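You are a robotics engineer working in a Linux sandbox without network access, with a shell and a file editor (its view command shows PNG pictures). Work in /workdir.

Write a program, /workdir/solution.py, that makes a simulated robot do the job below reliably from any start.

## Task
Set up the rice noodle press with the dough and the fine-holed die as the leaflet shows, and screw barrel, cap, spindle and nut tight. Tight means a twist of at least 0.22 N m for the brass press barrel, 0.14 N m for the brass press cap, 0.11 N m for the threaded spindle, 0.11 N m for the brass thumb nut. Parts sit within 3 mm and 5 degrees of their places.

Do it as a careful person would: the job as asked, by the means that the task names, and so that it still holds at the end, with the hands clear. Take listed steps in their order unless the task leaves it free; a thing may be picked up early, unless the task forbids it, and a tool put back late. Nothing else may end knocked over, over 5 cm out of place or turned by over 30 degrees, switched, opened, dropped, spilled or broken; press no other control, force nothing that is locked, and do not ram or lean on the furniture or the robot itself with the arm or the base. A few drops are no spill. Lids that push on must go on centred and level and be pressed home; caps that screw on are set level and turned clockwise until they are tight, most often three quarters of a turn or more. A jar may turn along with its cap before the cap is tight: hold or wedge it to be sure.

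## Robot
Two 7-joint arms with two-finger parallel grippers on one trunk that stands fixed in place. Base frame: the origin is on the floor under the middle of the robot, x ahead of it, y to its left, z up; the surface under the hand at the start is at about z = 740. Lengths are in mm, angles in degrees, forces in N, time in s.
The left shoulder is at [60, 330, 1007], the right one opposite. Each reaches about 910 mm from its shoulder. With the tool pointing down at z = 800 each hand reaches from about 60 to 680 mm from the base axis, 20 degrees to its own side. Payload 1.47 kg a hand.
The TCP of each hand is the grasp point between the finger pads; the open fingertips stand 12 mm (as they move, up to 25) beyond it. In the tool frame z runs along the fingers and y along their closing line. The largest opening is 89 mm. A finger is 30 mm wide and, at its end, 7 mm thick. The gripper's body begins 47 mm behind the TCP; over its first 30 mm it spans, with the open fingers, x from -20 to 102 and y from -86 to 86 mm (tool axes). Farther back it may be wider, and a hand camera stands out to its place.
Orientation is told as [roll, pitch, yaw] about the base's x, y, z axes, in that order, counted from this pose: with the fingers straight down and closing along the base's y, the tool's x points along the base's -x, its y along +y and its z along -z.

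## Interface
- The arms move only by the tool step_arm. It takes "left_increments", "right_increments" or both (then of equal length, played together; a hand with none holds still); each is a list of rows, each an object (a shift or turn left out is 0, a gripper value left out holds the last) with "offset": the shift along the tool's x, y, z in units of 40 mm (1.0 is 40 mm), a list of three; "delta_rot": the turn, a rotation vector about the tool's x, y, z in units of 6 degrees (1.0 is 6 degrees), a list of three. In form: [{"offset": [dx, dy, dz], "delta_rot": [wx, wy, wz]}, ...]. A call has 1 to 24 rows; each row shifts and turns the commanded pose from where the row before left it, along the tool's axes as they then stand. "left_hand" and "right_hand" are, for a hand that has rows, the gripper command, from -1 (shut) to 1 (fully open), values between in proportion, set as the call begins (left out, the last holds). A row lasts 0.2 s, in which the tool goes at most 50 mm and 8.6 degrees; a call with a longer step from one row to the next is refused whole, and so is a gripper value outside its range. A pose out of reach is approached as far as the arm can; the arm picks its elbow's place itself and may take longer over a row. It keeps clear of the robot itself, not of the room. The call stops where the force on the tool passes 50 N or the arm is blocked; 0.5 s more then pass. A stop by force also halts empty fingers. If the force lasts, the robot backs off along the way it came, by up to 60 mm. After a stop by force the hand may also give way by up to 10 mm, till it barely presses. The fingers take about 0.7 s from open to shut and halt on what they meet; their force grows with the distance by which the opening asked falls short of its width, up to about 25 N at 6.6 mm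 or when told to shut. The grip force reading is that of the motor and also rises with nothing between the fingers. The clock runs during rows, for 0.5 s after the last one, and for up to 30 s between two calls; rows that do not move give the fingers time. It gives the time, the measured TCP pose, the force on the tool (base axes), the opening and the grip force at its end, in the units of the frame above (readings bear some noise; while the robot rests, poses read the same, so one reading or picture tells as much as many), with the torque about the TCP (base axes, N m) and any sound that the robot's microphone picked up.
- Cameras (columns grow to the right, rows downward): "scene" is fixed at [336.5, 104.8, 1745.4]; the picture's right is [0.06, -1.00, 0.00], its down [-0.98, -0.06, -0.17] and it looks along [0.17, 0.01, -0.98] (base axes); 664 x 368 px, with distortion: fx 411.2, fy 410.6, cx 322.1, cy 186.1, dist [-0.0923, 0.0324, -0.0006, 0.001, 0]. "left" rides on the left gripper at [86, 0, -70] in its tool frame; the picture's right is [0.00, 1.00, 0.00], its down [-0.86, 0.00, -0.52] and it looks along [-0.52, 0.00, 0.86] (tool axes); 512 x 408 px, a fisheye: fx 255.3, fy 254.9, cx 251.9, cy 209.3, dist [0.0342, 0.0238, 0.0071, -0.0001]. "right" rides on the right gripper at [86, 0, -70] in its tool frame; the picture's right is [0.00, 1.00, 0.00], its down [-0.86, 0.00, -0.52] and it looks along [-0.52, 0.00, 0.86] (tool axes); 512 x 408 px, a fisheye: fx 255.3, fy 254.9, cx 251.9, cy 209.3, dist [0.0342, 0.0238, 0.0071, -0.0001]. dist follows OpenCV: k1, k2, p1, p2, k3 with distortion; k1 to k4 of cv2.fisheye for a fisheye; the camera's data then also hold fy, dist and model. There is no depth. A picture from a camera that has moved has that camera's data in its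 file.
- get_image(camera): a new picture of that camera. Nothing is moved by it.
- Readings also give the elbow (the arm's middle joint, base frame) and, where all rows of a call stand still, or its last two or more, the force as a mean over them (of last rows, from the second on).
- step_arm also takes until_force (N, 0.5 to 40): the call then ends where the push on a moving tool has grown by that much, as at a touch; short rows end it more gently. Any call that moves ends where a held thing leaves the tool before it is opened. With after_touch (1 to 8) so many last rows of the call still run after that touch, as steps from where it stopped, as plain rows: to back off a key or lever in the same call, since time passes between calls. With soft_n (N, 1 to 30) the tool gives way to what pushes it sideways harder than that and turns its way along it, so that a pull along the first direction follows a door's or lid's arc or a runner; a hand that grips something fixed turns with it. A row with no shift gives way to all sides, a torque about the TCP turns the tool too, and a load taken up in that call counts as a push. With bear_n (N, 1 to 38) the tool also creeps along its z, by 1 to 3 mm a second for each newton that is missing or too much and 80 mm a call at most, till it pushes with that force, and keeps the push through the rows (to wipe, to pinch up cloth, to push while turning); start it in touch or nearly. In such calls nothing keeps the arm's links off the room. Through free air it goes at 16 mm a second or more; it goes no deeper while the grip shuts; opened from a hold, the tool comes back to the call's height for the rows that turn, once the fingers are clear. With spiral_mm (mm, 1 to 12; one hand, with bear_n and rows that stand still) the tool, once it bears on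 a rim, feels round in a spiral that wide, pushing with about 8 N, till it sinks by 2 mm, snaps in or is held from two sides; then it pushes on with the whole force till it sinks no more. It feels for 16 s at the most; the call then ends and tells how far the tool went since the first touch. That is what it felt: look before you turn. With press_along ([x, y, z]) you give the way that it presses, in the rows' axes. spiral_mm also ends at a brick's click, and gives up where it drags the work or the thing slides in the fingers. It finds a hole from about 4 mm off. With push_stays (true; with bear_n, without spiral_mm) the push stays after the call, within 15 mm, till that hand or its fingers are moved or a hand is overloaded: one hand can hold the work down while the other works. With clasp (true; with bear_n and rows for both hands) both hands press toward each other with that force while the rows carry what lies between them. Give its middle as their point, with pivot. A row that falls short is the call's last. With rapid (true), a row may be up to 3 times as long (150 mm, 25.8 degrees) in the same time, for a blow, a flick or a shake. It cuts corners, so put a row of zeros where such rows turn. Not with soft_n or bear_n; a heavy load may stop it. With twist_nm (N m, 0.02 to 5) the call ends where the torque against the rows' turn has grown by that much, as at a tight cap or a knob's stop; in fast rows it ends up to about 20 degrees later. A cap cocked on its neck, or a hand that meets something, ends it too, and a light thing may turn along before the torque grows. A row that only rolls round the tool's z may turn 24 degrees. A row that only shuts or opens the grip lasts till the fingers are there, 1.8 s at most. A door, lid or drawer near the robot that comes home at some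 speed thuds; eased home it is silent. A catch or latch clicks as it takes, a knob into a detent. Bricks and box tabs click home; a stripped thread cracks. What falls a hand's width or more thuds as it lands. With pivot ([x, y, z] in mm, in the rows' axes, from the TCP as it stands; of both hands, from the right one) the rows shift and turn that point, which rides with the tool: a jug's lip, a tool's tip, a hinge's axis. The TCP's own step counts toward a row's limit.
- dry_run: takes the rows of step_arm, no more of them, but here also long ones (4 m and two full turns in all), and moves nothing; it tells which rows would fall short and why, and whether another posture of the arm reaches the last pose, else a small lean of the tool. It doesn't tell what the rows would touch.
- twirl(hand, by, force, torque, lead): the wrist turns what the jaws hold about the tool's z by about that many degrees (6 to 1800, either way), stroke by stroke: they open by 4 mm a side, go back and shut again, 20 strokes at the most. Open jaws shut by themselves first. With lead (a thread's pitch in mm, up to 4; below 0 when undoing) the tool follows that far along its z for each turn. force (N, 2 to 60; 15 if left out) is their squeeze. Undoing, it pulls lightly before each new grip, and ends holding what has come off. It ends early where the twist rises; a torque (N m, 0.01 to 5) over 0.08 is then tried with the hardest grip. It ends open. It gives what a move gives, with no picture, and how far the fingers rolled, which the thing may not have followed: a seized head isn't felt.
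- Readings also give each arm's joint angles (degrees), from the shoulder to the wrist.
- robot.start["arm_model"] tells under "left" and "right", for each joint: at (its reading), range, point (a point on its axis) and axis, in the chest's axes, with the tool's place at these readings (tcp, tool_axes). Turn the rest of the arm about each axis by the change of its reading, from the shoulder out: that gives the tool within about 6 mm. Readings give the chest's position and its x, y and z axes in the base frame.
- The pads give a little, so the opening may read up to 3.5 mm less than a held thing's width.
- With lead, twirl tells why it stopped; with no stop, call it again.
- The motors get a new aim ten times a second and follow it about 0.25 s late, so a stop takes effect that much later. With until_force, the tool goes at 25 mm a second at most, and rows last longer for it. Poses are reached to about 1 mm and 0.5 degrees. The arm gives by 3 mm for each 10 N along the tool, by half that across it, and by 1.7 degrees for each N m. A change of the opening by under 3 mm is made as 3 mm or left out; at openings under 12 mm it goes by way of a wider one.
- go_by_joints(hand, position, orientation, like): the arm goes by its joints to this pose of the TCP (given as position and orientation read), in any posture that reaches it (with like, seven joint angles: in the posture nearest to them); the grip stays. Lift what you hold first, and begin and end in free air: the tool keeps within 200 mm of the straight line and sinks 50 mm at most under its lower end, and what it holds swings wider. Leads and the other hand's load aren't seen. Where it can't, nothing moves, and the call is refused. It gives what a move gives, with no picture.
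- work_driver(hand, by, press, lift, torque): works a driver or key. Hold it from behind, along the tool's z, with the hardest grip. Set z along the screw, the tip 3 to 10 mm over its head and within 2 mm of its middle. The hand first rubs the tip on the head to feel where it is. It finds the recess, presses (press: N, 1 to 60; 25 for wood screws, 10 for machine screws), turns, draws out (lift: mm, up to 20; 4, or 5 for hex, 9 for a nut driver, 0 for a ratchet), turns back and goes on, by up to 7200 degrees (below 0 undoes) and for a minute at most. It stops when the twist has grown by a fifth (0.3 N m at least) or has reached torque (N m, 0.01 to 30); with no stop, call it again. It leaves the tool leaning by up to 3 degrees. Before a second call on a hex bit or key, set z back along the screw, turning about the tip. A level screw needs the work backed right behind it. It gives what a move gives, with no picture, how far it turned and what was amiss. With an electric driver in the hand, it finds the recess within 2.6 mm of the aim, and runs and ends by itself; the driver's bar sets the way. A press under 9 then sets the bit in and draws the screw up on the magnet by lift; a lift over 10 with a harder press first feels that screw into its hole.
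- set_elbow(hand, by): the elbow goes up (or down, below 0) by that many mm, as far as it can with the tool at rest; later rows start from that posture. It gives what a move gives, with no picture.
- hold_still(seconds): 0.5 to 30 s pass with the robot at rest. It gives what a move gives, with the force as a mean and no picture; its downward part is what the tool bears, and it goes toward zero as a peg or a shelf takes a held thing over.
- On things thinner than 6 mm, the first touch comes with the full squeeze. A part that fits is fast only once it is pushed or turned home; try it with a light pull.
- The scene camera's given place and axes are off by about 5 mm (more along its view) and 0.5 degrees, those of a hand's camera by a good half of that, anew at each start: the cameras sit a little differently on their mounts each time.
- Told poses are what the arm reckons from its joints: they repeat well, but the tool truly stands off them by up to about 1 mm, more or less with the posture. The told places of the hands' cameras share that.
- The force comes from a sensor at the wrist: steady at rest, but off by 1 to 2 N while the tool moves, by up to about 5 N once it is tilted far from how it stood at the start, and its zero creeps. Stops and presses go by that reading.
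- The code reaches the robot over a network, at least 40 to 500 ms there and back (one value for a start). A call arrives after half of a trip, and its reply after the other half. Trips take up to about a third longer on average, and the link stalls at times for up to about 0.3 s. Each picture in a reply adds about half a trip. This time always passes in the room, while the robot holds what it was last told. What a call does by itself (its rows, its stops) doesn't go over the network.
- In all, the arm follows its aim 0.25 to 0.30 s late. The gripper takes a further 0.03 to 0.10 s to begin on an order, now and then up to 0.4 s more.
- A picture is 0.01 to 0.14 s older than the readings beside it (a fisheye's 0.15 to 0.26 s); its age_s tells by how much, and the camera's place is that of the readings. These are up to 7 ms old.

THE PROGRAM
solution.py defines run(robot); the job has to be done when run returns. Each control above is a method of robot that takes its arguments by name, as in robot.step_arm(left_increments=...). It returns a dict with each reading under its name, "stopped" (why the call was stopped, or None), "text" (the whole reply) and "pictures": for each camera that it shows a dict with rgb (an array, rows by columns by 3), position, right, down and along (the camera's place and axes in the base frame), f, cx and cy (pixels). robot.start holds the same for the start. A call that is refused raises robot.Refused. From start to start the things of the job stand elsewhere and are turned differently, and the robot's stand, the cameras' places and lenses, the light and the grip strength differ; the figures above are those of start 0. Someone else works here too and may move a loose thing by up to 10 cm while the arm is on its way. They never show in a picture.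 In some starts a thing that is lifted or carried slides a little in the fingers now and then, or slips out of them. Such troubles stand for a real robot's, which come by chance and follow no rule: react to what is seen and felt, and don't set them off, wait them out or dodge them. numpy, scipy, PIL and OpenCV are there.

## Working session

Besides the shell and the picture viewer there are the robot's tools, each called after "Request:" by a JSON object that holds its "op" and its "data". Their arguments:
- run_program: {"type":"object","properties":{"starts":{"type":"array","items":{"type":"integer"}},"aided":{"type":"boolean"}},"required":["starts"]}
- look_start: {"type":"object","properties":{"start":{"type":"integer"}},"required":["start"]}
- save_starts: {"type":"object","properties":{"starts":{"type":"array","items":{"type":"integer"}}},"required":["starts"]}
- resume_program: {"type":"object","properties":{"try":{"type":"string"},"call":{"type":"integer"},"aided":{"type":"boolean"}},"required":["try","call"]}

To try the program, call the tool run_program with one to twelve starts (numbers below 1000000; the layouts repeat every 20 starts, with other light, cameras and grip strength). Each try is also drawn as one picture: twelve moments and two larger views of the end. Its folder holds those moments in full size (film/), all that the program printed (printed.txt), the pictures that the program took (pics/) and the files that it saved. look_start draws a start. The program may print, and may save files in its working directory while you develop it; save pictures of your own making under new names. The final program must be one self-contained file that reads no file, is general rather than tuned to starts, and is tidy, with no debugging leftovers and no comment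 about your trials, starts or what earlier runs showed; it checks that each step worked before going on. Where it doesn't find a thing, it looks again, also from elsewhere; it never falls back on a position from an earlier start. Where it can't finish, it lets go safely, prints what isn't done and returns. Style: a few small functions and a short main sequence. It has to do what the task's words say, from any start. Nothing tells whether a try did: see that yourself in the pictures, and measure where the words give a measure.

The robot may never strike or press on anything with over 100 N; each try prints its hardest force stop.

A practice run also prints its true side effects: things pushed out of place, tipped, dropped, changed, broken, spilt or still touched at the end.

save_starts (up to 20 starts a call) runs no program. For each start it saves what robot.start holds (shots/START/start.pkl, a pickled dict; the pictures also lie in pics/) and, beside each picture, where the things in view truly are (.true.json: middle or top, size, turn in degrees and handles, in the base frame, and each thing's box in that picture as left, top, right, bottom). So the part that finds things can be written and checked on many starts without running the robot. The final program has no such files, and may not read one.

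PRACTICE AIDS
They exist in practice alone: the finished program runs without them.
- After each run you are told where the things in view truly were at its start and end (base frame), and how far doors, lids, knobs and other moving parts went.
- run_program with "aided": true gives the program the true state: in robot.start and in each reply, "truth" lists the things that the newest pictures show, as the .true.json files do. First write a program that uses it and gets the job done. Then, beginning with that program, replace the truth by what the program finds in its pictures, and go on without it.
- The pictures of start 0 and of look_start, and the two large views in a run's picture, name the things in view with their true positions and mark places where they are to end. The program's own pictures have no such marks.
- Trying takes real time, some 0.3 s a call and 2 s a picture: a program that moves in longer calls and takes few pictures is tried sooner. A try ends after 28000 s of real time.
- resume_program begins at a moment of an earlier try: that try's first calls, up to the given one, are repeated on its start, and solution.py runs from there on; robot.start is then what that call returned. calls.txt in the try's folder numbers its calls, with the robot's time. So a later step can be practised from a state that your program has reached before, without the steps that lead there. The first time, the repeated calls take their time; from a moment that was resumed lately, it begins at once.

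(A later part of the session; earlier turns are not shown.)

Request:
{"op": "run_program", "data": {"starts": [50,53,64,43,42,62,65,66,67,68], "aided": true}}

```text
start 50: the program ran to its end; ended at 6110 s after 1765 calls; force stops 0; side effects: press crank on the floor; picture: runs/028_start50/film.png
truly, at the start (base frame, mm): three-legged press stand middle [638.0, -25.0, 787.0], turned -90.0 degrees; fine-holed die middle [425.0, 44.0, 763.0], turned 89.0 degrees; rice dough roll middle [612.0, 130.0, 771.0], turned 99.0 degrees; steel piston middle [700.0, -180.0, 755.0], turned 29.0 degrees; press crank middle [506.0, -244.0, 765.0], turned 58.0 degrees; brass press barrel middle [716.0, 151.0, 785.0], turned 60.0 degrees; brass press cap middle [607.0, -152.0, 757.0], turned -67.0 degrees; threaded spindle middle [421.0, -117.0, 796.0], turned 89.0 degrees; brass thumb nut middle [751.0, -52.0, 747.0], turned -99.0 degrees; tiffin spoon middle [442.0, 268.0, 811.0], turned -90.0 degrees; tiffin fork middle [506.0, 268.0, 811.0], turned -90.0 degrees; star die middle [426.0, 126.0, 763.0], turned 89.0 degrees; wooden cutlery block middle [474.0, 270.0, 758.0], turned -90.0 degrees; wide-holed die middle [423.0, -38.0, 763.0], turned 89.0 degrees; wooden die board middle [424.0, 8.0, 758.0], turned -91.0 degrees; folded blue t-shirt middle [489.0, -436.0, 771.0], turned -89.0 degrees
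truly, at the end (base frame, mm): three-legged press stand middle [638.0, -25.0, 787.0], turned -90.0 degrees; press crank middle [-20.0, -165.0, 54.0], turned 159.0 degrees; brass press barrel middle [634.0, -25.0, 868.0], turned -145.0 degrees; brass press cap middle [634.0, -25.0, 918.0], turned -165.0 degrees; threaded spindle middle [634.0, -25.0, 957.0], turned -136.0 degrees; brass thumb nut middle [523.0, 55.0, 747.0], turned -69.0 degrees; tiffin spoon middle [442.0, 268.0, 811.0], turned -90.0 degrees; folded blue t-shirt middle [489.0, -436.0, 771.0], turned -89.0 degrees; tiffin fork middle [506.0, 268.0, 811.0], turned -90.0 degrees; teal cup lid middle [449.0, 458.0, 746.0], turned 90.0 degrees; folded blue t-shirt middle [499.0, -432.0, 750.0], turned -91.0 degrees; teal cup lid middle [449.0, 372.0, 746.0], turned 90.0 degrees; stew cup middle [534.0, 458.0, 755.0], turned 90.0 degrees; carrier handle middle [494.0, 575.0, 764.0], turned -90.0 degrees; sauce cup middle [534.0, 372.0, 755.0], turned 90.0 degrees; wooden cutlery block middle [474.0, 270.0, 758.0], turned -90.0 degrees
TROUBLE 173 257.8 dough:bring_to_press>line_up DROPPED
SLID 271 431.0 dough:bring_to_press>line_up>line_up>look [ 0.  -0.   3.9] [-0.  0.  0.]
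TROUBLE 434 684.2 crank:bring_to_press>line_up DROPPED
TROUBLE 668 1643.7 crank:pick>pick_upright>hover the crank is not where it seemed to be
TROUBLE 901 2579.1 crank:pick>pick_upright>hover the crank is not where it seemed to be
TROUBLE 1142 3540.5 crank:pick>pick_upright>hover the crank is not where it seemed to be
TROUBLE 1377 4528.9 crank:pick>pick_upright>hover the crank is not where it seemed to be
TROUBLE 1541 5215.9 crank:pick>pick_upright>hover the crank is not where it seemed to be
TROUBLE 1762 6103.3 crank:pick>pick_upright>hover the crank is not where it seemed to be
Not fitted: crank, nut (the crank is not where it seemed to be).
calls 1765 time 6109.9 cpu 5823

start 53: the program ran to its end; ended at 1528 s after 820 calls; force stops 0; side effects: none; picture: runs/028_start53/film.png
truly, at the start (base frame, mm): three-legged press stand middle [545.0, -81.0, 787.0], turned -85.0 degrees; fine-holed die middle [330.0, 20.0, 763.0], turned 93.0 degrees; rice dough roll middle [434.0, 83.0, 771.0], turned 97.0 degrees; steel piston middle [612.0, -233.0, 755.0], turned 91.0 degrees; press crank middle [408.0, -60.0, 765.0], turned 84.0 degrees; brass press barrel middle [568.0, 62.0, 785.0], turned -27.0 degrees; brass press cap middle [511.0, -226.0, 757.0], turned -127.0 degrees; threaded spindle middle [339.0, -140.0, 796.0], turned 93.0 degrees; brass thumb nut middle [625.0, 181.0, 747.0], turned -138.0 degrees; tiffin fork middle [406.0, 218.0, 811.0], turned -90.0 degrees; tiffin spoon middle [342.0, 218.0, 811.0], turned -90.0 degrees; wooden cutlery block middle [374.0, 220.0, 758.0], turned -90.0 degrees; wide-holed die middle [335.0, -61.0, 763.0], turned 93.0 degrees; star die middle [326.0, 102.0, 763.0], turned 93.0 degrees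; small steel saucer middle [434.0, 83.0, 745.0], turned 97.0 degrees; tiffin carrier lid middle [524.0, 210.0, 754.0], turned 90.0 degrees
truly, at the end (base frame, mm): three-legged press stand middle [545.0, -81.0, 787.0], turned -85.0 degrees; press crank middle [523.0, -110.0, 1009.0], turned -121.0 degrees; brass press barrel middle [540.0, -81.0, 868.0], turned 108.0 degrees; brass press cap middle [540.0, -81.0, 918.0], turned 90.0 degrees; threaded spindle middle [540.0, -81.0, 957.0], turned 152.0 degrees; brass thumb nut middle [540.0, -81.0, 1002.0], turned 114.0 degrees; folded blue t-shirt middle [389.0, -487.0, 771.0], turned -89.0 degrees; folded blue t-shirt middle [399.0, -482.0, 750.0], turned -91.0 degrees; tiffin carrier frame middle [529.0, 525.0, 838.0], turned -90.0 degrees; stew cup middle [434.0, 408.0, 755.0], turned 90.0 degrees; carrier handle middle [394.0, 525.0, 764.0], turned -90.0 degrees; teal cup lid middle [349.0, 408.0, 746.0], turned 90.0 degrees; tiffin fork middle [406.0, 218.0, 811.0], turned -90.0 degrees; sauce cup middle [434.0, 322.0, 755.0], turned 90.0 degrees; tiffin spoon middle [342.0, 218.0, 811.0], turned -90.0 degrees; teal cup lid middle [349.0, 322.0, 746.0], turned 90.0 degrees
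FLIP
TROUBLE 229 409.4 barrel:screw the barrel does not get tight
TROUBLE 468 790.0 spindle:bring_to_press>line_up DROPPED
TROUBLE 602 1056.1 crank:bring_to_press>line_up DROPPED
calls 820 time 1528.3 cpu 273

start 64: the program ran to its end; ended at 1214 s after 661 calls; force stops 0; side effects: none; picture: runs/028_start64/film.png
truly, at the start (base frame, mm): three-legged press stand middle [511.0, 39.0, 787.0], turned -90.0 degrees; fine-holed die middle [332.0, 63.0, 763.0], turned 98.0 degrees; rice dough roll middle [444.0, 175.0, 771.0], turned 91.0 degrees; steel piston middle [623.0, -154.0, 755.0], turned 93.0 degrees; press crank middle [414.0, -164.0, 765.0], turned -4.0 degrees; brass press barrel middle [632.0, 245.0, 785.0], turned -108.0 degrees; brass press cap middle [537.0, -98.0, 757.0], turned 52.0 degrees; threaded spindle middle [354.0, -97.0, 796.0], turned 98.0 degrees; brass thumb nut middle [582.0, 159.0, 747.0], turned -95.0 degrees; tiffin fork middle [406.0, 318.0, 811.0], turned -90.0 degrees; tiffin spoon middle [342.0, 318.0, 811.0], turned -90.0 degrees; star die middle [321.0, 144.0, 763.0], turned 98.0 degrees; wooden cutlery block middle [374.0, 320.0, 758.0], turned -90.0 degrees; wide-holed die middle [343.0, -19.0, 763.0], turned 98.0 degrees; small steel saucer middle [444.0, 175.0, 745.0], turned 91.0 degrees; folded blue t-shirt middle [389.0, -387.0, 771.0], turned -89.0 degrees
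truly, at the end (base frame, mm): three-legged press stand middle [511.0, 39.0, 787.0], turned -90.0 degrees; press crank middle [503.0, 5.0, 1009.0], turned -96.0 degrees; brass press barrel middle [507.0, 39.0, 868.0], turned 31.0 degrees; brass press cap middle [507.0, 39.0, 918.0], turned -26.0 degrees; threaded spindle middle [507.0, 39.0, 957.0], turned 87.0 degrees; brass thumb nut middle [507.0, 39.0, 1002.0], turned -30.0 degrees; tiffin fork middle [406.0, 318.0, 811.0], turned -90.0 degrees; tiffin spoon middle [342.0, 318.0, 811.0], turned -90.0 degrees; folded blue t-shirt middle [389.0, -387.0, 771.0], turned -89.0 degrees; sauce cup middle [434.0, 422.0, 755.0], turned 90.0 degrees; stew cup middle [434.0, 508.0, 755.0], turned 90.0 degrees; folded blue t-shirt middle [399.0, -382.0, 750.0], turned -91.0 degrees; teal cup lid middle [349.0, 422.0, 746.0], turned 90.0 degrees; teal cup lid middle [349.0, 508.0, 746.0], turned 90.0 degrees; wooden cutlery block middle [374.0, 320.0, 758.0], turned -90.0 degrees; tiffin carrier frame middle [529.0, 625.0, 838.0], turned -90.0 degrees
TROUBLE 160 253.0 dough:bring_to_press>line_up DROPPED
TROUBLE 290 485.5 cap:bring_to_press>line_up DROPPED
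TROUBLE 416 744.2 spindle:bring_to_press>line_up DROPPED
calls 661 time 1214.1 cpu 119

start 43: the program ran to its end; ended at 2334 s after 1202 calls; force stops 0; side effects: none; picture: runs/028_start43/film.png
truly, at the start (base frame, mm): three-legged press stand middle [538.0, 37.0, 787.0], turned -83.0 degrees; fine-holed die middle [386.0, 72.0, 763.0], turned 92.0 degrees; rice dough roll middle [560.0, 191.0, 771.0], turned 93.0 degrees; steel piston middle [634.0, -101.0, 755.0], turned -119.0 degrees; press crank middle [399.0, -196.0, 765.0], turned 129.0 degrees; brass press barrel middle [668.0, 189.0, 785.0], turned -149.0 degrees; brass press cap middle [531.0, -105.0, 757.0], turned 152.0 degrees; threaded spindle middle [391.0, -89.0, 796.0], turned 92.0 degrees; brass thumb nut middle [470.0, 209.0, 747.0], turned 31.0 degrees; tiffin spoon middle [392.0, 318.0, 811.0], turned -90.0 degrees; tiffin fork middle [456.0, 318.0, 811.0], turned -90.0 degrees; star die middle [384.0, 154.0, 763.0], turned 92.0 degrees; wooden cutlery block middle [424.0, 320.0, 758.0], turned -90.0 degrees; wide-holed die middle [389.0, -10.0, 763.0], turned 92.0 degrees; small steel saucer middle [560.0, 191.0, 745.0], turned 93.0 degrees; tiffin carrier lid middle [574.0, 310.0, 754.0], turned 90.0 degrees
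truly, at the end (base frame, mm): three-legged press stand middle [538.0, 37.0, 787.0], turned -83.0 degrees; press crank middle [566.0, 25.0, 1009.0], turned -20.0 degrees; brass press barrel middle [534.0, 36.0, 868.0], turned -163.0 degrees; brass press cap middle [534.0, 36.0, 918.0], turned 33.0 degrees; threaded spindle middle [534.0, 36.0, 957.0], turned 163.0 degrees; brass thumb nut middle [534.0, 36.0, 1002.0], turned 166.0 degrees; tiffin spoon middle [392.0, 318.0, 811.0], turned -90.0 degrees; tiffin fork middle [456.0, 318.0, 811.0], turned -90.0 degrees; folded blue t-shirt middle [439.0, -387.0, 771.0], turned -89.0 degrees; teal cup lid middle [399.0, 422.0, 746.0], turned 90.0 degrees; sauce cup middle [484.0, 422.0, 755.0], turned 90.0 degrees; teal cup lid middle [399.0, 508.0, 746.0], turned 90.0 degrees; folded blue t-shirt middle [449.0, -383.0, 750.0], turned -91.0 degrees; stew cup middle [484.0, 508.0, 755.0], turned 90.0 degrees; wooden cutlery block middle [424.0, 320.0, 758.0], turned -90.0 degrees; carrier handle middle [444.0, 625.0, 764.0], turned -90.0 degrees
TROUBLE 77 116.6 die:bring_to_press>line_up DROPPED
TROUBLE 195 338.0 die:bring_to_press>line_up>line_up>travel stopped in row 4 (left hand): the held thing left the tool; 
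TROUBLE 335 576.2 barrel:bring_to_press>line_up DROPPED
TROUBLE 515 988.4 barrel:screw>put_down>travel stopped in row 4 (right hand): the held thing left the tool;
TROUBLE 515 988.4 barrel:screw>put_down>height the barrel slipped out
TROUBLE 715 1447.1 barrel:screw the barrel does not get tight
SLID 786 1594.0 barrel:bring_to_press>line_up>line_up>look [0.  0.  3.5] [-0. -0. -0.]
TROUBLE 880 1748.5 piston:bring_to_press>line_up DROPPED
SLID 1140 2224.8 nut:bring_to_press>line_up>line_up>look [ 0.  -0.   3.1] [0. 0. 0.]
calls 1202 time 2333.9 cpu 137

start 42: the program ran to its end; ended at 2281 s after 983 calls; force stops 0; side effects: none; picture: runs/028_start42/film.png
truly, at the start (base frame, mm): three-legged press stand middle [588.0, 23.0, 787.0], turned -88.0 degrees; fine-holed die middle [365.0, 61.0, 763.0], turned 86.0 degrees; rice dough roll middle [473.0, 177.0, 771.0], turned 110.0 degrees; steel piston middle [641.0, -130.0, 755.0], turned -38.0 degrees; press crank middle [442.0, -81.0, 765.0], turned -102.0 degrees; brass press barrel middle [602.0, 190.0, 785.0], turned -166.0 degrees; brass press cap middle [528.0, -134.0, 757.0], turned 74.0 degrees; threaded spindle middle [355.0, -100.0, 796.0], turned 86.0 degrees; brass thumb nut middle [284.0, -53.0, 747.0], turned -103.0 degrees; tiffin fork middle [406.0, 318.0, 811.0], turned -90.0 degrees; tiffin spoon middle [342.0, 318.0, 811.0], turned -90.0 degrees; star die middle [370.0, 142.0, 763.0], turned 86.0 degrees; small steel saucer middle [473.0, 177.0, 745.0], turned 110.0 degrees; wooden cutlery block middle [374.0, 320.0, 758.0], turned -90.0 degrees; folded blue t-shirt middle [389.0, -387.0, 771.0], turned -89.0 degrees; tiffin carrier lid middle [524.0, 310.0,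 754.0], turned 90.0 degrees
truly, at the end (base frame, mm): three-legged press stand middle [589.0, 77.0, 787.0], turned -98.0 degrees; press crank middle [499.0, 73.0, 749.0], turned -1.0 degrees; brass press barrel middle [584.0, 78.0, 868.0], turned -122.0 degrees; brass press cap middle [584.0, 78.0, 918.0], turned 139.0 degrees; threaded spindle middle [584.0, 78.0, 957.0], turned -113.0 degrees; brass thumb nut middle [284.0, -53.0, 747.0], turned -103.0 degrees; tiffin fork middle [406.0, 318.0, 811.0], turned -90.0 degrees; tiffin spoon middle [342.0, 318.0, 811.0], turned -90.0 degrees; folded blue t-shirt middle [389.0, -387.0, 771.0], turned -89.0 degrees; sauce cup middle [434.0, 422.0, 755.0], turned 90.0 degrees; stew cup middle [434.0, 508.0, 755.0], turned 90.0 degrees; teal cup lid middle [349.0, 422.0, 746.0], turned 90.0 degrees; folded blue t-shirt middle [399.0, -382.0, 750.0], turned -91.0 degrees; teal cup lid middle [349.0, 508.0, 746.0], turned 90.0 degrees; wooden cutlery block middle [374.0, 320.0, 758.0], turned -90.0 degrees; tiffin carrier frame middle [529.0, 625.0, 838.0], turned -90.0 degrees
TROUBLE 24 31.3 :survey>survey>calibrate the views of the stand disagree
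FLIP
TROUBLE 112 164.4 die:bring_to_press>line_up DROPPED
TROUBLE 180 280.3 die:bring_to_press>line_up>line_up>travel stopped in row 5 (left hand): the held thing left the tool; 
TROUBLE 274 440.3 barrel:pick>hand_over>present>travel stopped in row 4 (left hand): the held thing left the tool; 
TROUBLE 479 812.1 cap:bring_to_press>line_up>line_up>travel stopped in row 5 (right hand): the held thing left the tool;
SLID 570 1029.4 cap:bring_to_press>line_up>line_up>look [-0.   0.  10.4] [-0.  0.  0.]
TROUBLE 688 1240.6 crank:bring_to_press>line_up DROPPED
TROUBLE 734 1408.0 crank:pick>pick_toppled>travel stopped in row 16 (right hand): the force on the tool change
TROUBLE 783 1581.0 crank:pick>pick_toppled>travel stopped in row 16 (right hand): the force on the tool change
TROUBLE 832 1757.1 crank:pick>pick_toppled>travel stopped in row 16 (right hand): the force on the tool change
TROUBLE 881 1926.9 crank:pick>pick_toppled>travel stopped in row 16 (right hand): the force on the tool change
TROUBLE 930 2103.2 crank:pick>pick_toppled>travel stopped in row 16 (right hand): the force on the tool change
TROUBLE 979 2273.9 crank:pick>pick_toppled>travel stopped in row 16 (right hand): the force on the tool change
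Not fitted: crank, nut (stopped in row 16 (right hand): the force on the tool changed by as much as was asked; the commanded pose now lies on the row's line, as far along as the tool got).
calls 982 time 2281.3 cpu 1659

start 62: the program ran to its end; ended at 1670 s after 942 calls; force stops 0; side effects: tiffin lid was pushed out of place; picture: runs/028_start62/film.png
truly, at the start (base frame, mm): three-legged press stand middle [588.0, 23.0, 787.0], turned -88.0 degrees; fine-holed die middle [365.0, 60.0, 763.0], turned 86.0 degrees; rice dough roll middle [473.0, 177.0, 771.0], turned 110.0 degrees; steel piston middle [641.0, -131.0, 755.0], turned -38.0 degrees; press crank middle [442.0, -81.0, 765.0], turned -102.0 degrees; brass press barrel middle [602.0, 189.0, 785.0], turned -166.0 degrees; brass press cap middle [528.0, -134.0, 757.0], turned 74.0 degrees; threaded spindle middle [355.0, -100.0, 796.0], turned 86.0 degrees; brass thumb nut middle [284.0, -53.0, 747.0], turned -103.0 degrees; tiffin fork middle [406.0, 318.0, 811.0], turned -90.0 degrees; star die middle [370.0, 142.0, 763.0], turned 86.0 degrees; tiffin spoon middle [342.0, 318.0, 811.0], turned -90.0 degrees; small steel saucer middle [473.0, 177.0, 745.0], turned 110.0 degrees; wooden cutlery block middle [374.0, 320.0, 758.0], turned -90.0 degrees; wooden die board middle [363.0, 25.0, 758.0], turned -94.0 degrees; wide-holed die middle [360.0, -21.0, 763.0], turned 86.0 degrees
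truly, at the end (base frame, mm): three-legged press stand middle [588.0, 23.0, 787.0], turned -88.0 degrees; press crank middle [582.0, 57.0, 1009.0], turned 92.0 degrees; brass press barrel middle [584.0, 23.0, 868.0], turned 78.0 degrees; brass press cap middle [584.0, 23.0, 918.0], turned 150.0 degrees; threaded spindle middle [584.0, 23.0, 957.0], turned 5.0 degrees; brass thumb nut middle [584.0, 23.0, 1002.0], turned 29.0 degrees; tiffin fork middle [405.0, 322.0, 811.0], turned -89.0 degrees; tiffin spoon middle [341.0, 317.0, 811.0], turned -89.0 degrees; folded blue t-shirt middle [389.0, -387.0, 771.0], turned -89.0 degrees; sauce cup middle [421.0, 436.0, 755.0], turned 82.0 degrees; stew cup middle [434.0, 508.0, 755.0], turned 90.0 degrees; folded blue t-shirt middle [399.0, -383.0, 750.0], turned -91.0 degrees; teal cup lid middle [349.0, 422.0, 746.0], turned 90.0 degrees; teal cup lid middle [349.0, 508.0, 746.0], turned 90.0 degrees; wooden cutlery block middle [372.0, 320.0, 758.0], turned -89.0 degrees; tiffin carrier lid middle [476.0, 377.0, 754.0], turned 108.0 degrees
TROUBLE 78 101.5 die:bring_to_press>line_up DROPPED
TROUBLE 182 259.5 barrel:bring_to_press>line_up DROPPED
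TROUBLE 274 433.2 barrel:bring_to_press>line_up>line_up>travel stopped in row 5 (left hand): the held thing left the tool; 
SLID 333 554.1 barrel:bring_to_press>line_up>line_up>look [-0.  -0.   3.3] [ 0. -0.  0.]
TROUBLE 413 736.5 barrel:screw the barrel does not get tight
SLID 482 859.7 barrel:bring_to_press>line_up>line_up>look [0.  0.  5.9] [-0. -0. -0.]
TROUBLE 637 1084.9 spindle:bring_to_press>line_up DROPPED
TROUBLE 704 1242.0 spindle:pick>pick_toppled>feel_down the fingers find no room beside a fallen part
SLID 791 1426.4 spindle:bring_to_press>line_up>line_up>look [0.  0.  2.5] [ 0. -0. -0.]
calls 942 time 1669.8 cpu 174

start 65: the program ran to its end; ended at 2351 s after 1043 calls; force stops 0; side effects: none; picture: runs/028_start65/film.png
truly, at the start (base frame, mm): three-legged press stand middle [570.0, -63.0, 787.0], turned -83.0 degrees; fine-holed die middle [338.0, 17.0, 763.0], turned 94.0 degrees; rice dough roll middle [468.0, 84.0, 771.0], turned 82.0 degrees; steel piston middle [626.0, -217.0, 755.0], turned -112.0 degrees; press crank middle [404.0, -268.0, 765.0], turned 40.0 degrees; brass press barrel middle [596.0, 65.0, 785.0], turned 178.0 degrees; brass press cap middle [543.0, -233.0, 757.0], turned -72.0 degrees; threaded spindle middle [349.0, -144.0, 796.0], turned 94.0 degrees; brass thumb nut middle [446.0, -39.0, 747.0], turned 61.0 degrees; blue t-shirt middle [634.0, -458.0, 768.0], its own corners (two of the hem, then the upper outer ends) [[571.0, -440.0, 742.0], [600.0, -527.0, 742.0], [630.0, -554.0, 741.0], [590.0, -376.0, 741.0]], the middle of its top edge [734.0, -479.0, 742.0], 20% lying open; tiffin fork middle [406.0, 218.0, 811.0], turned -90.0 degrees; tiffin spoon middle [342.0, 218.0, 811.0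], turned -90.0 degrees; folded blue t-shirt middle [389.0, -487.0, 771.0], turned -89.0 degrees; folded blue t-shirt middle [399.0, -483.0, 750.0], turned -91.0 degrees; star die middle [332.0, 99.0, 763.0], turned 94.0 degrees; wooden cutlery block middle [374.0, 220.0, 758.0], turned -90.0 degrees
truly, at the end (base frame, mm): three-legged press stand middle [570.0, -63.0, 787.0], turned -83.0 degrees; press crank middle [550.0, -94.0, 1009.0], turned -118.0 degrees; brass press barrel middle [566.0, -64.0, 868.0], turned -20.0 degrees; brass press cap middle [566.0, -64.0, 918.0], turned -64.0 degrees; threaded spindle middle [566.0, -64.0, 957.0], turned -115.0 degrees; brass thumb nut middle [566.0, -64.0, 1002.0], turned -120.0 degrees; folded blue t-shirt middle [389.0, -487.0, 771.0], turned -89.0 degrees; folded blue t-shirt middle [399.0, -483.0, 750.0], turned -91.0 degrees; tiffin carrier frame middle [529.0, 525.0, 838.0], turned -90.0 degrees; stew cup middle [434.0, 408.0, 755.0], turned 90.0 degrees; carrier handle middle [394.0, 525.0, 764.0], turned -90.0 degrees; teal cup lid middle [349.0, 408.0, 746.0], turned 90.0 degrees; tiffin fork middle [406.0, 218.0, 811.0], turned -90.0 degrees; sauce cup middle [434.0, 322.0, 755.0], turned 90.0 degrees; tiffin spoon middle [342.0, 218.0, 811.0], turned -90.0 degrees; teal cup lid middle [349.0, 322.0, 746.0], turned 90.0 degrees
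TROUBLE 75 115.3 die:bring_to_press>line_up DROPPED
SLID 172 283.8 barrel:bring_to_press>line_up>line_up>look [-0.  -0.   2.5] [ 0. -0.  0.]
TROUBLE 280 458.2 cap:bring_to_press>line_up DROPPED
TROUBLE 492 900.6 crank:bring_to_press>line_up DROPPED
TROUBLE 587 1153.5 nut:bring_to_press>line_up>line_up>travel stopped in row 4 (left hand): the held thing left the tool; 
TROUBLE 653 1340.9 nut:pick>pick_toppled>close_on the fingers did not close on the nut
TROUBLE 707 1497.1 nut:pick>pick_toppled>close_on the fingers did not close on the nut
TROUBLE 761 1651.9 nut:pick>pick_toppled>close_on the fingers did not close on the nut
TROUBLE 815 1801.7 nut:pick>pick_toppled>close_on the fingers did not close on the nut
TROUBLE 871 1953.6 nut:pick>pick_toppled>close_on the fingers did not close on the nut
calls 1043 time 2350.6 cpu 470

start 66: the program ran to its end; ended at 2718 s after 1310 calls; force stops 0; side effects: press dough was dropped, not set down; press barrel was dropped, not set down; picture: runs/028_start66/film.png
truly, at the start (base frame, mm): three-legged press stand middle [609.0, 28.0, 787.0], turned -85.0 degrees; fine-holed die middle [395.0, 162.0, 763.0], turned 95.0 degrees; rice dough roll middle [509.0, 180.0, 771.0], turned 90.0 degrees; steel piston middle [669.0, -108.0, 755.0], turned -86.0 degrees; press crank middle [426.0, -120.0, 765.0], turned -48.0 degrees; brass press barrel middle [690.0, 193.0, 785.0], turned -86.0 degrees; brass press cap middle [603.0, 189.0, 757.0], turned -14.0 degrees; threaded spindle middle [409.0, 1.0, 796.0], turned 95.0 degrees; brass thumb nut middle [530.0, -142.0, 747.0], turned 169.0 degrees; tiffin spoon middle [392.0, 318.0, 811.0], turned -90.0 degrees; tiffin fork middle [456.0, 318.0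, 811.0], turned -90.0 degrees; wide-holed die middle [402.0, 80.0, 763.0], turned 95.0 degrees; star die middle [388.0, 243.0, 763.0], turned 95.0 degrees; wooden die board middle [398.0, 126.0, 758.0], turned -85.0 degrees; small steel saucer middle [509.0, 180.0, 745.0], turned 90.0 degrees; wooden cutlery block middle [424.0, 320.0, 758.0], turned -90.0 degrees
truly, at the end (base frame, mm): three-legged press stand middle [609.0, 28.0, 787.0], turned -85.0 degrees; rice dough roll middle [185.0, -76.0, 65.0], turned 35.0 degrees; steel piston middle [669.0, -108.0, 755.0], turned -86.0 degrees; press crank middle [426.0, -120.0, 765.0], turned -48.0 degrees; brass press barrel middle [605.0, 27.0, 868.0], turned 9.0 degrees; brass press cap middle [595.0, 188.0, 757.0], turned -11.0 degrees; threaded spindle middle [409.0, 1.0, 796.0], turned 96.0 degrees; brass thumb nut middle [530.0, -142.0, 747.0], turned 169.0 degrees; tiffin spoon middle [392.0, 318.0, 811.0], turned -90.0 degrees; tiffin fork middle [456.0, 318.0, 811.0], turned -90.0 degrees; folded blue t-shirt middle [439.0, -387.0, 771.0], turned -89.0 degrees; teal cup lid middle [399.0, 422.0, 746.0], turned 90.0 degrees; sauce cup middle [484.0, 422.0, 755.0], turned 90.0 degrees; teal cup lid middle [399.0, 508.0, 746.0], turned 90.0 degrees; stew cup middle [484.0, 508.0, 755.0], turned 90.0 degrees; folded blue t-shirt middle [449.0, -383.0, 750.0], turned -91.0 degrees
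TROUBLE 71 98.0 die:bring_to_press>line_up>line_up>travel stopped in row 6 (left hand): the held thing left the tool; 
TROUBLE 142 218.6 die:pick>pick_upright>close_on the fingers did not close on the die
TROUBLE 249 392.1 barrel:bring_to_press>line_up DROPPED
TROUBLE 393 663.5 dough:bring_to_press>line_up>line_up>travel stopped in row 6 (left hand): the held thing left the tool; 
TROUBLE 459 796.8 dough:pick>hand_over>present>travel stopped in row 3 (left hand): the held thing left the tool; 
TROUBLE 549 976.1 dough:pick>hand_over>take_crosswise>close_on the fingers did not close on the dough
TROUBLE 798 1554.4 dough:pick>pick_upright>hover>travel stopped in row 8 (right hand): the force on the tool changed
TROUBLE 819 1601.1 dough:pick>pick_upright>hover the dough is not where it seemed to be
TROUBLE 1067 2167.7 dough:pick>find_part the dough is nowhere to be seen
TROUBLE 1307 2710.1 dough:pick>find_part the dough is nowhere to be seen
Not fitted: dough, piston, cap, spindle, crank, nut (the dough is nowhere to be seen).
calls 1310 time 2718.3 cpu 360

start 67: the program ran to its end; ended at 1909 s after 1005 calls; force stops 0; side effects: none; picture: runs/028_start67/film.png
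truly, at the start (base frame, mm): three-legged press stand middle [573.0, 18.0, 787.0], turned -90.0 degrees; fine-holed die middle [313.0, 21.0, 763.0], turned 91.0 degrees; rice dough roll middle [487.0, 161.0, 771.0], turned 96.0 degrees; steel piston middle [629.0, -142.0, 755.0], turned -164.0 degrees; press crank middle [399.0, -58.0, 765.0], turned -91.0 degrees; brass press barrel middle [625.0, 161.0, 785.0], turned 130.0 degrees; brass press cap middle [503.0, -120.0, 757.0], turned 121.0 degrees; threaded spindle middle [317.0, -140.0, 796.0], turned 91.0 degrees; brass thumb nut middle [375.0, 194.0, 747.0], turned 112.0 degrees; tiffin fork middle [406.0, 318.0, 811.0], turned -90.0 degrees; tiffin spoon middle [342.0, 318.0, 811.0], turned -90.0 degrees; wide-holed die middle [315.0, -61.0, 763.0], turned 91.0 degrees; wooden cutlery block middle [374.0, 320.0, 758.0], turned -90.0 degrees; wooden die board middle [314.0, -15.0, 758.0], turned -89.0 degrees; star die middle [312.0, 103.0, 763.0], turned 91.0 degrees; folded blue t-shirt middle [389.0, -387.0, 771.0], turned -89.0 degrees
truly, at the end (base frame, mm): three-legged press stand middle [573.0, 18.0, 787.0], turned -90.0 degrees; press crank middle [561.0, -15.0, 1009.0], turned -103.0 degrees; brass press barrel middle [569.0, 18.0, 868.0], turned 84.0 degrees; brass press cap middle [569.0, 18.0, 918.0], turned -11.0 degrees; threaded spindle middle [569.0, 18.0, 957.0], turned -10.0 degrees; brass thumb nut middle [569.0, 18.0, 1002.0], turned -127.0 degrees; tiffin fork middle [406.0, 318.0, 811.0], turned -90.0 degrees; tiffin spoon middle [342.0, 318.0, 811.0], turned -90.0 degrees; folded blue t-shirt middle [389.0, -387.0, 771.0], turned -89.0 degrees; sauce cup middle [434.0,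 422.0, 755.0], turned 90.0 degrees; stew cup middle [434.0, 508.0, 755.0], turned 90.0 degrees; teal cup lid middle [349.0, 422.0, 746.0], turned 90.0 degrees; folded blue t-shirt middle [399.0, -382.0, 750.0], turned -91.0 degrees; teal cup lid middle [349.0, 508.0, 746.0], turned 90.0 degrees; wooden cutlery block middle [374.0, 320.0, 758.0], turned -90.0 degrees; tiffin carrier frame middle [529.0, 625.0, 838.0], turned -90.0 degrees
TROUBLE 97 133.8 barrel:bring_to_press>line_up DROPPED
TROUBLE 297 540.2 barrel:screw the barrel does not get tight
TROUBLE 323 584.2 barrel:pick>pick_toppled>close_on the fingers did not close on the barrel
TROUBLE 474 915.0 barrel:screw the barrel does not get tight
TROUBLE 654 1203.2 cap:bring_to_press>line_up DROPPED
TROUBLE 832 1527.6 crank:bring_to_press>line_up DROPPED
calls 1005 time 1909.3 cpu 398

start 68: the program ran to its end; ended at 4681 s after 1771 calls; force stops 0; side effects: none; picture: runs/028_start68/film.png
truly, at the start (base frame, mm): three-legged press stand middle [555.0, 30.0, 787.0], turned -86.0 degrees; fine-holed die middle [341.0, 70.0, 763.0], turned 93.0 degrees; rice dough roll middle [447.0, 177.0, 771.0], turned 97.0 degrees; steel piston middle [643.0, -116.0, 755.0], turned -117.0 degrees; press crank middle [451.0, -125.0, 765.0], turned -82.0 degrees; brass press barrel middle [600.0, 166.0, 785.0], turned -118.0 degrees; brass press cap middle [534.0, -117.0, 757.0], turned 105.0 degrees; threaded spindle middle [349.0, -91.0, 796.0], turned 93.0 degrees; brass thumb nut middle [425.0, 81.0, 747.0], turned -168.0 degrees; tiffin fork middle [406.0, 318.0, 811.0], turned -90.0 degrees; tiffin spoon middle [342.0, 318.0, 811.0], turned -90.0 degrees; star die middle [337.0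, 152.0, 763.0], turned 93.0 degrees; small steel saucer middle [447.0, 177.0, 745.0], turned 97.0 degrees; wooden cutlery block middle [374.0, 320.0, 758.0], turned -90.0 degrees; tiffin carrier lid middle [524.0, 310.0, 754.0], turned 90.0 degrees; wooden die board middle [343.0, 34.0, 758.0], turned -87.0 degrees
truly, at the end (base frame, mm): three-legged press stand middle [555.0, 30.0, 787.0], turned -86.0 degrees; press crank middle [451.0, -125.0, 765.0], turned -82.0 degrees; brass press barrel middle [551.0, 30.0, 868.0], turned 137.0 degrees; brass press cap middle [551.0, 30.0, 918.0], turned -114.0 degrees; threaded spindle middle [312.0, -65.0, 753.0], turned -103.0 degrees; brass thumb nut middle [425.0, 81.0, 747.0], turned -168.0 degrees; tiffin fork middle [406.0, 318.0, 811.0], turned -90.0 degrees; tiffin spoon middle [342.0, 318.0, 811.0], turned -90.0 degrees; folded blue t-shirt middle [389.0, -387.0, 771.0], turned -89.0 degrees; sauce cup middle [434.0, 422.0, 755.0], turned 90.0 degrees; stew cup middle [434.0, 508.0, 755.0], turned 90.0 degrees; teal cup lid middle [349.0, 422.0, 746.0], turned 90.0 degrees; folded blue t-shirt middle [399.0, -382.0, 750.0], turned -91.0 degrees; teal cup lid middle [349.0, 508.0, 746.0], turned 90.0 degrees; wooden cutlery block middle [374.0, 320.0, 758.0], turned -90.0 degrees; tiffin carrier frame middle [529.0, 625.0, 838.0], turned -90.0 degrees
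TROUBLE 101 163.7 barrel:bring_to_press>line_up DROPPED
TROUBLE 294 624.8 barrel:screw the barrel does not get tight
TROUBLE 531 1074.1 spindle:bring_to_press>line_up DROPPED
TROUBLE 646 1405.4 spindle:pick>pick_toppled>feel_down the fingers find no room beside a fallen part
TROUBLE 881 2090.7 spindle:pick>find_part the spindle is nowhere to be seen
TROUBLE 1112 2760.6 spindle:pick>find_part the spindle is nowhere to be seen
TROUBLE 1345 3448.3 spindle:pick>find_part the spindle is nowhere to be seen
TROUBLE 1563 4066.9 spindle:pick>find_part the spindle is nowhere to be seen
TROUBLE 1768 4671.0 spindle:pick>find_part the spindle is nowhere to be seen
Not fitted: spindle, crank, nut (the spindle is nowhere to be seen).
calls 1771 time 4681.1 cpu 751
```

```bash
cd /workdir && cp dev/main.py solution.py && wc -l solution.py && awk 'length>120' solution.py | wc -l && python -m pyflakes solution.py; grep -n "truth\|open(\|print(" solution.py
```

```text
1249 solution.py
0
1246:        print(f"Not fitted: {', '.join(order[len(bench.fitted):])} ({trouble}).")
python3.13: No module named pyflakes
```

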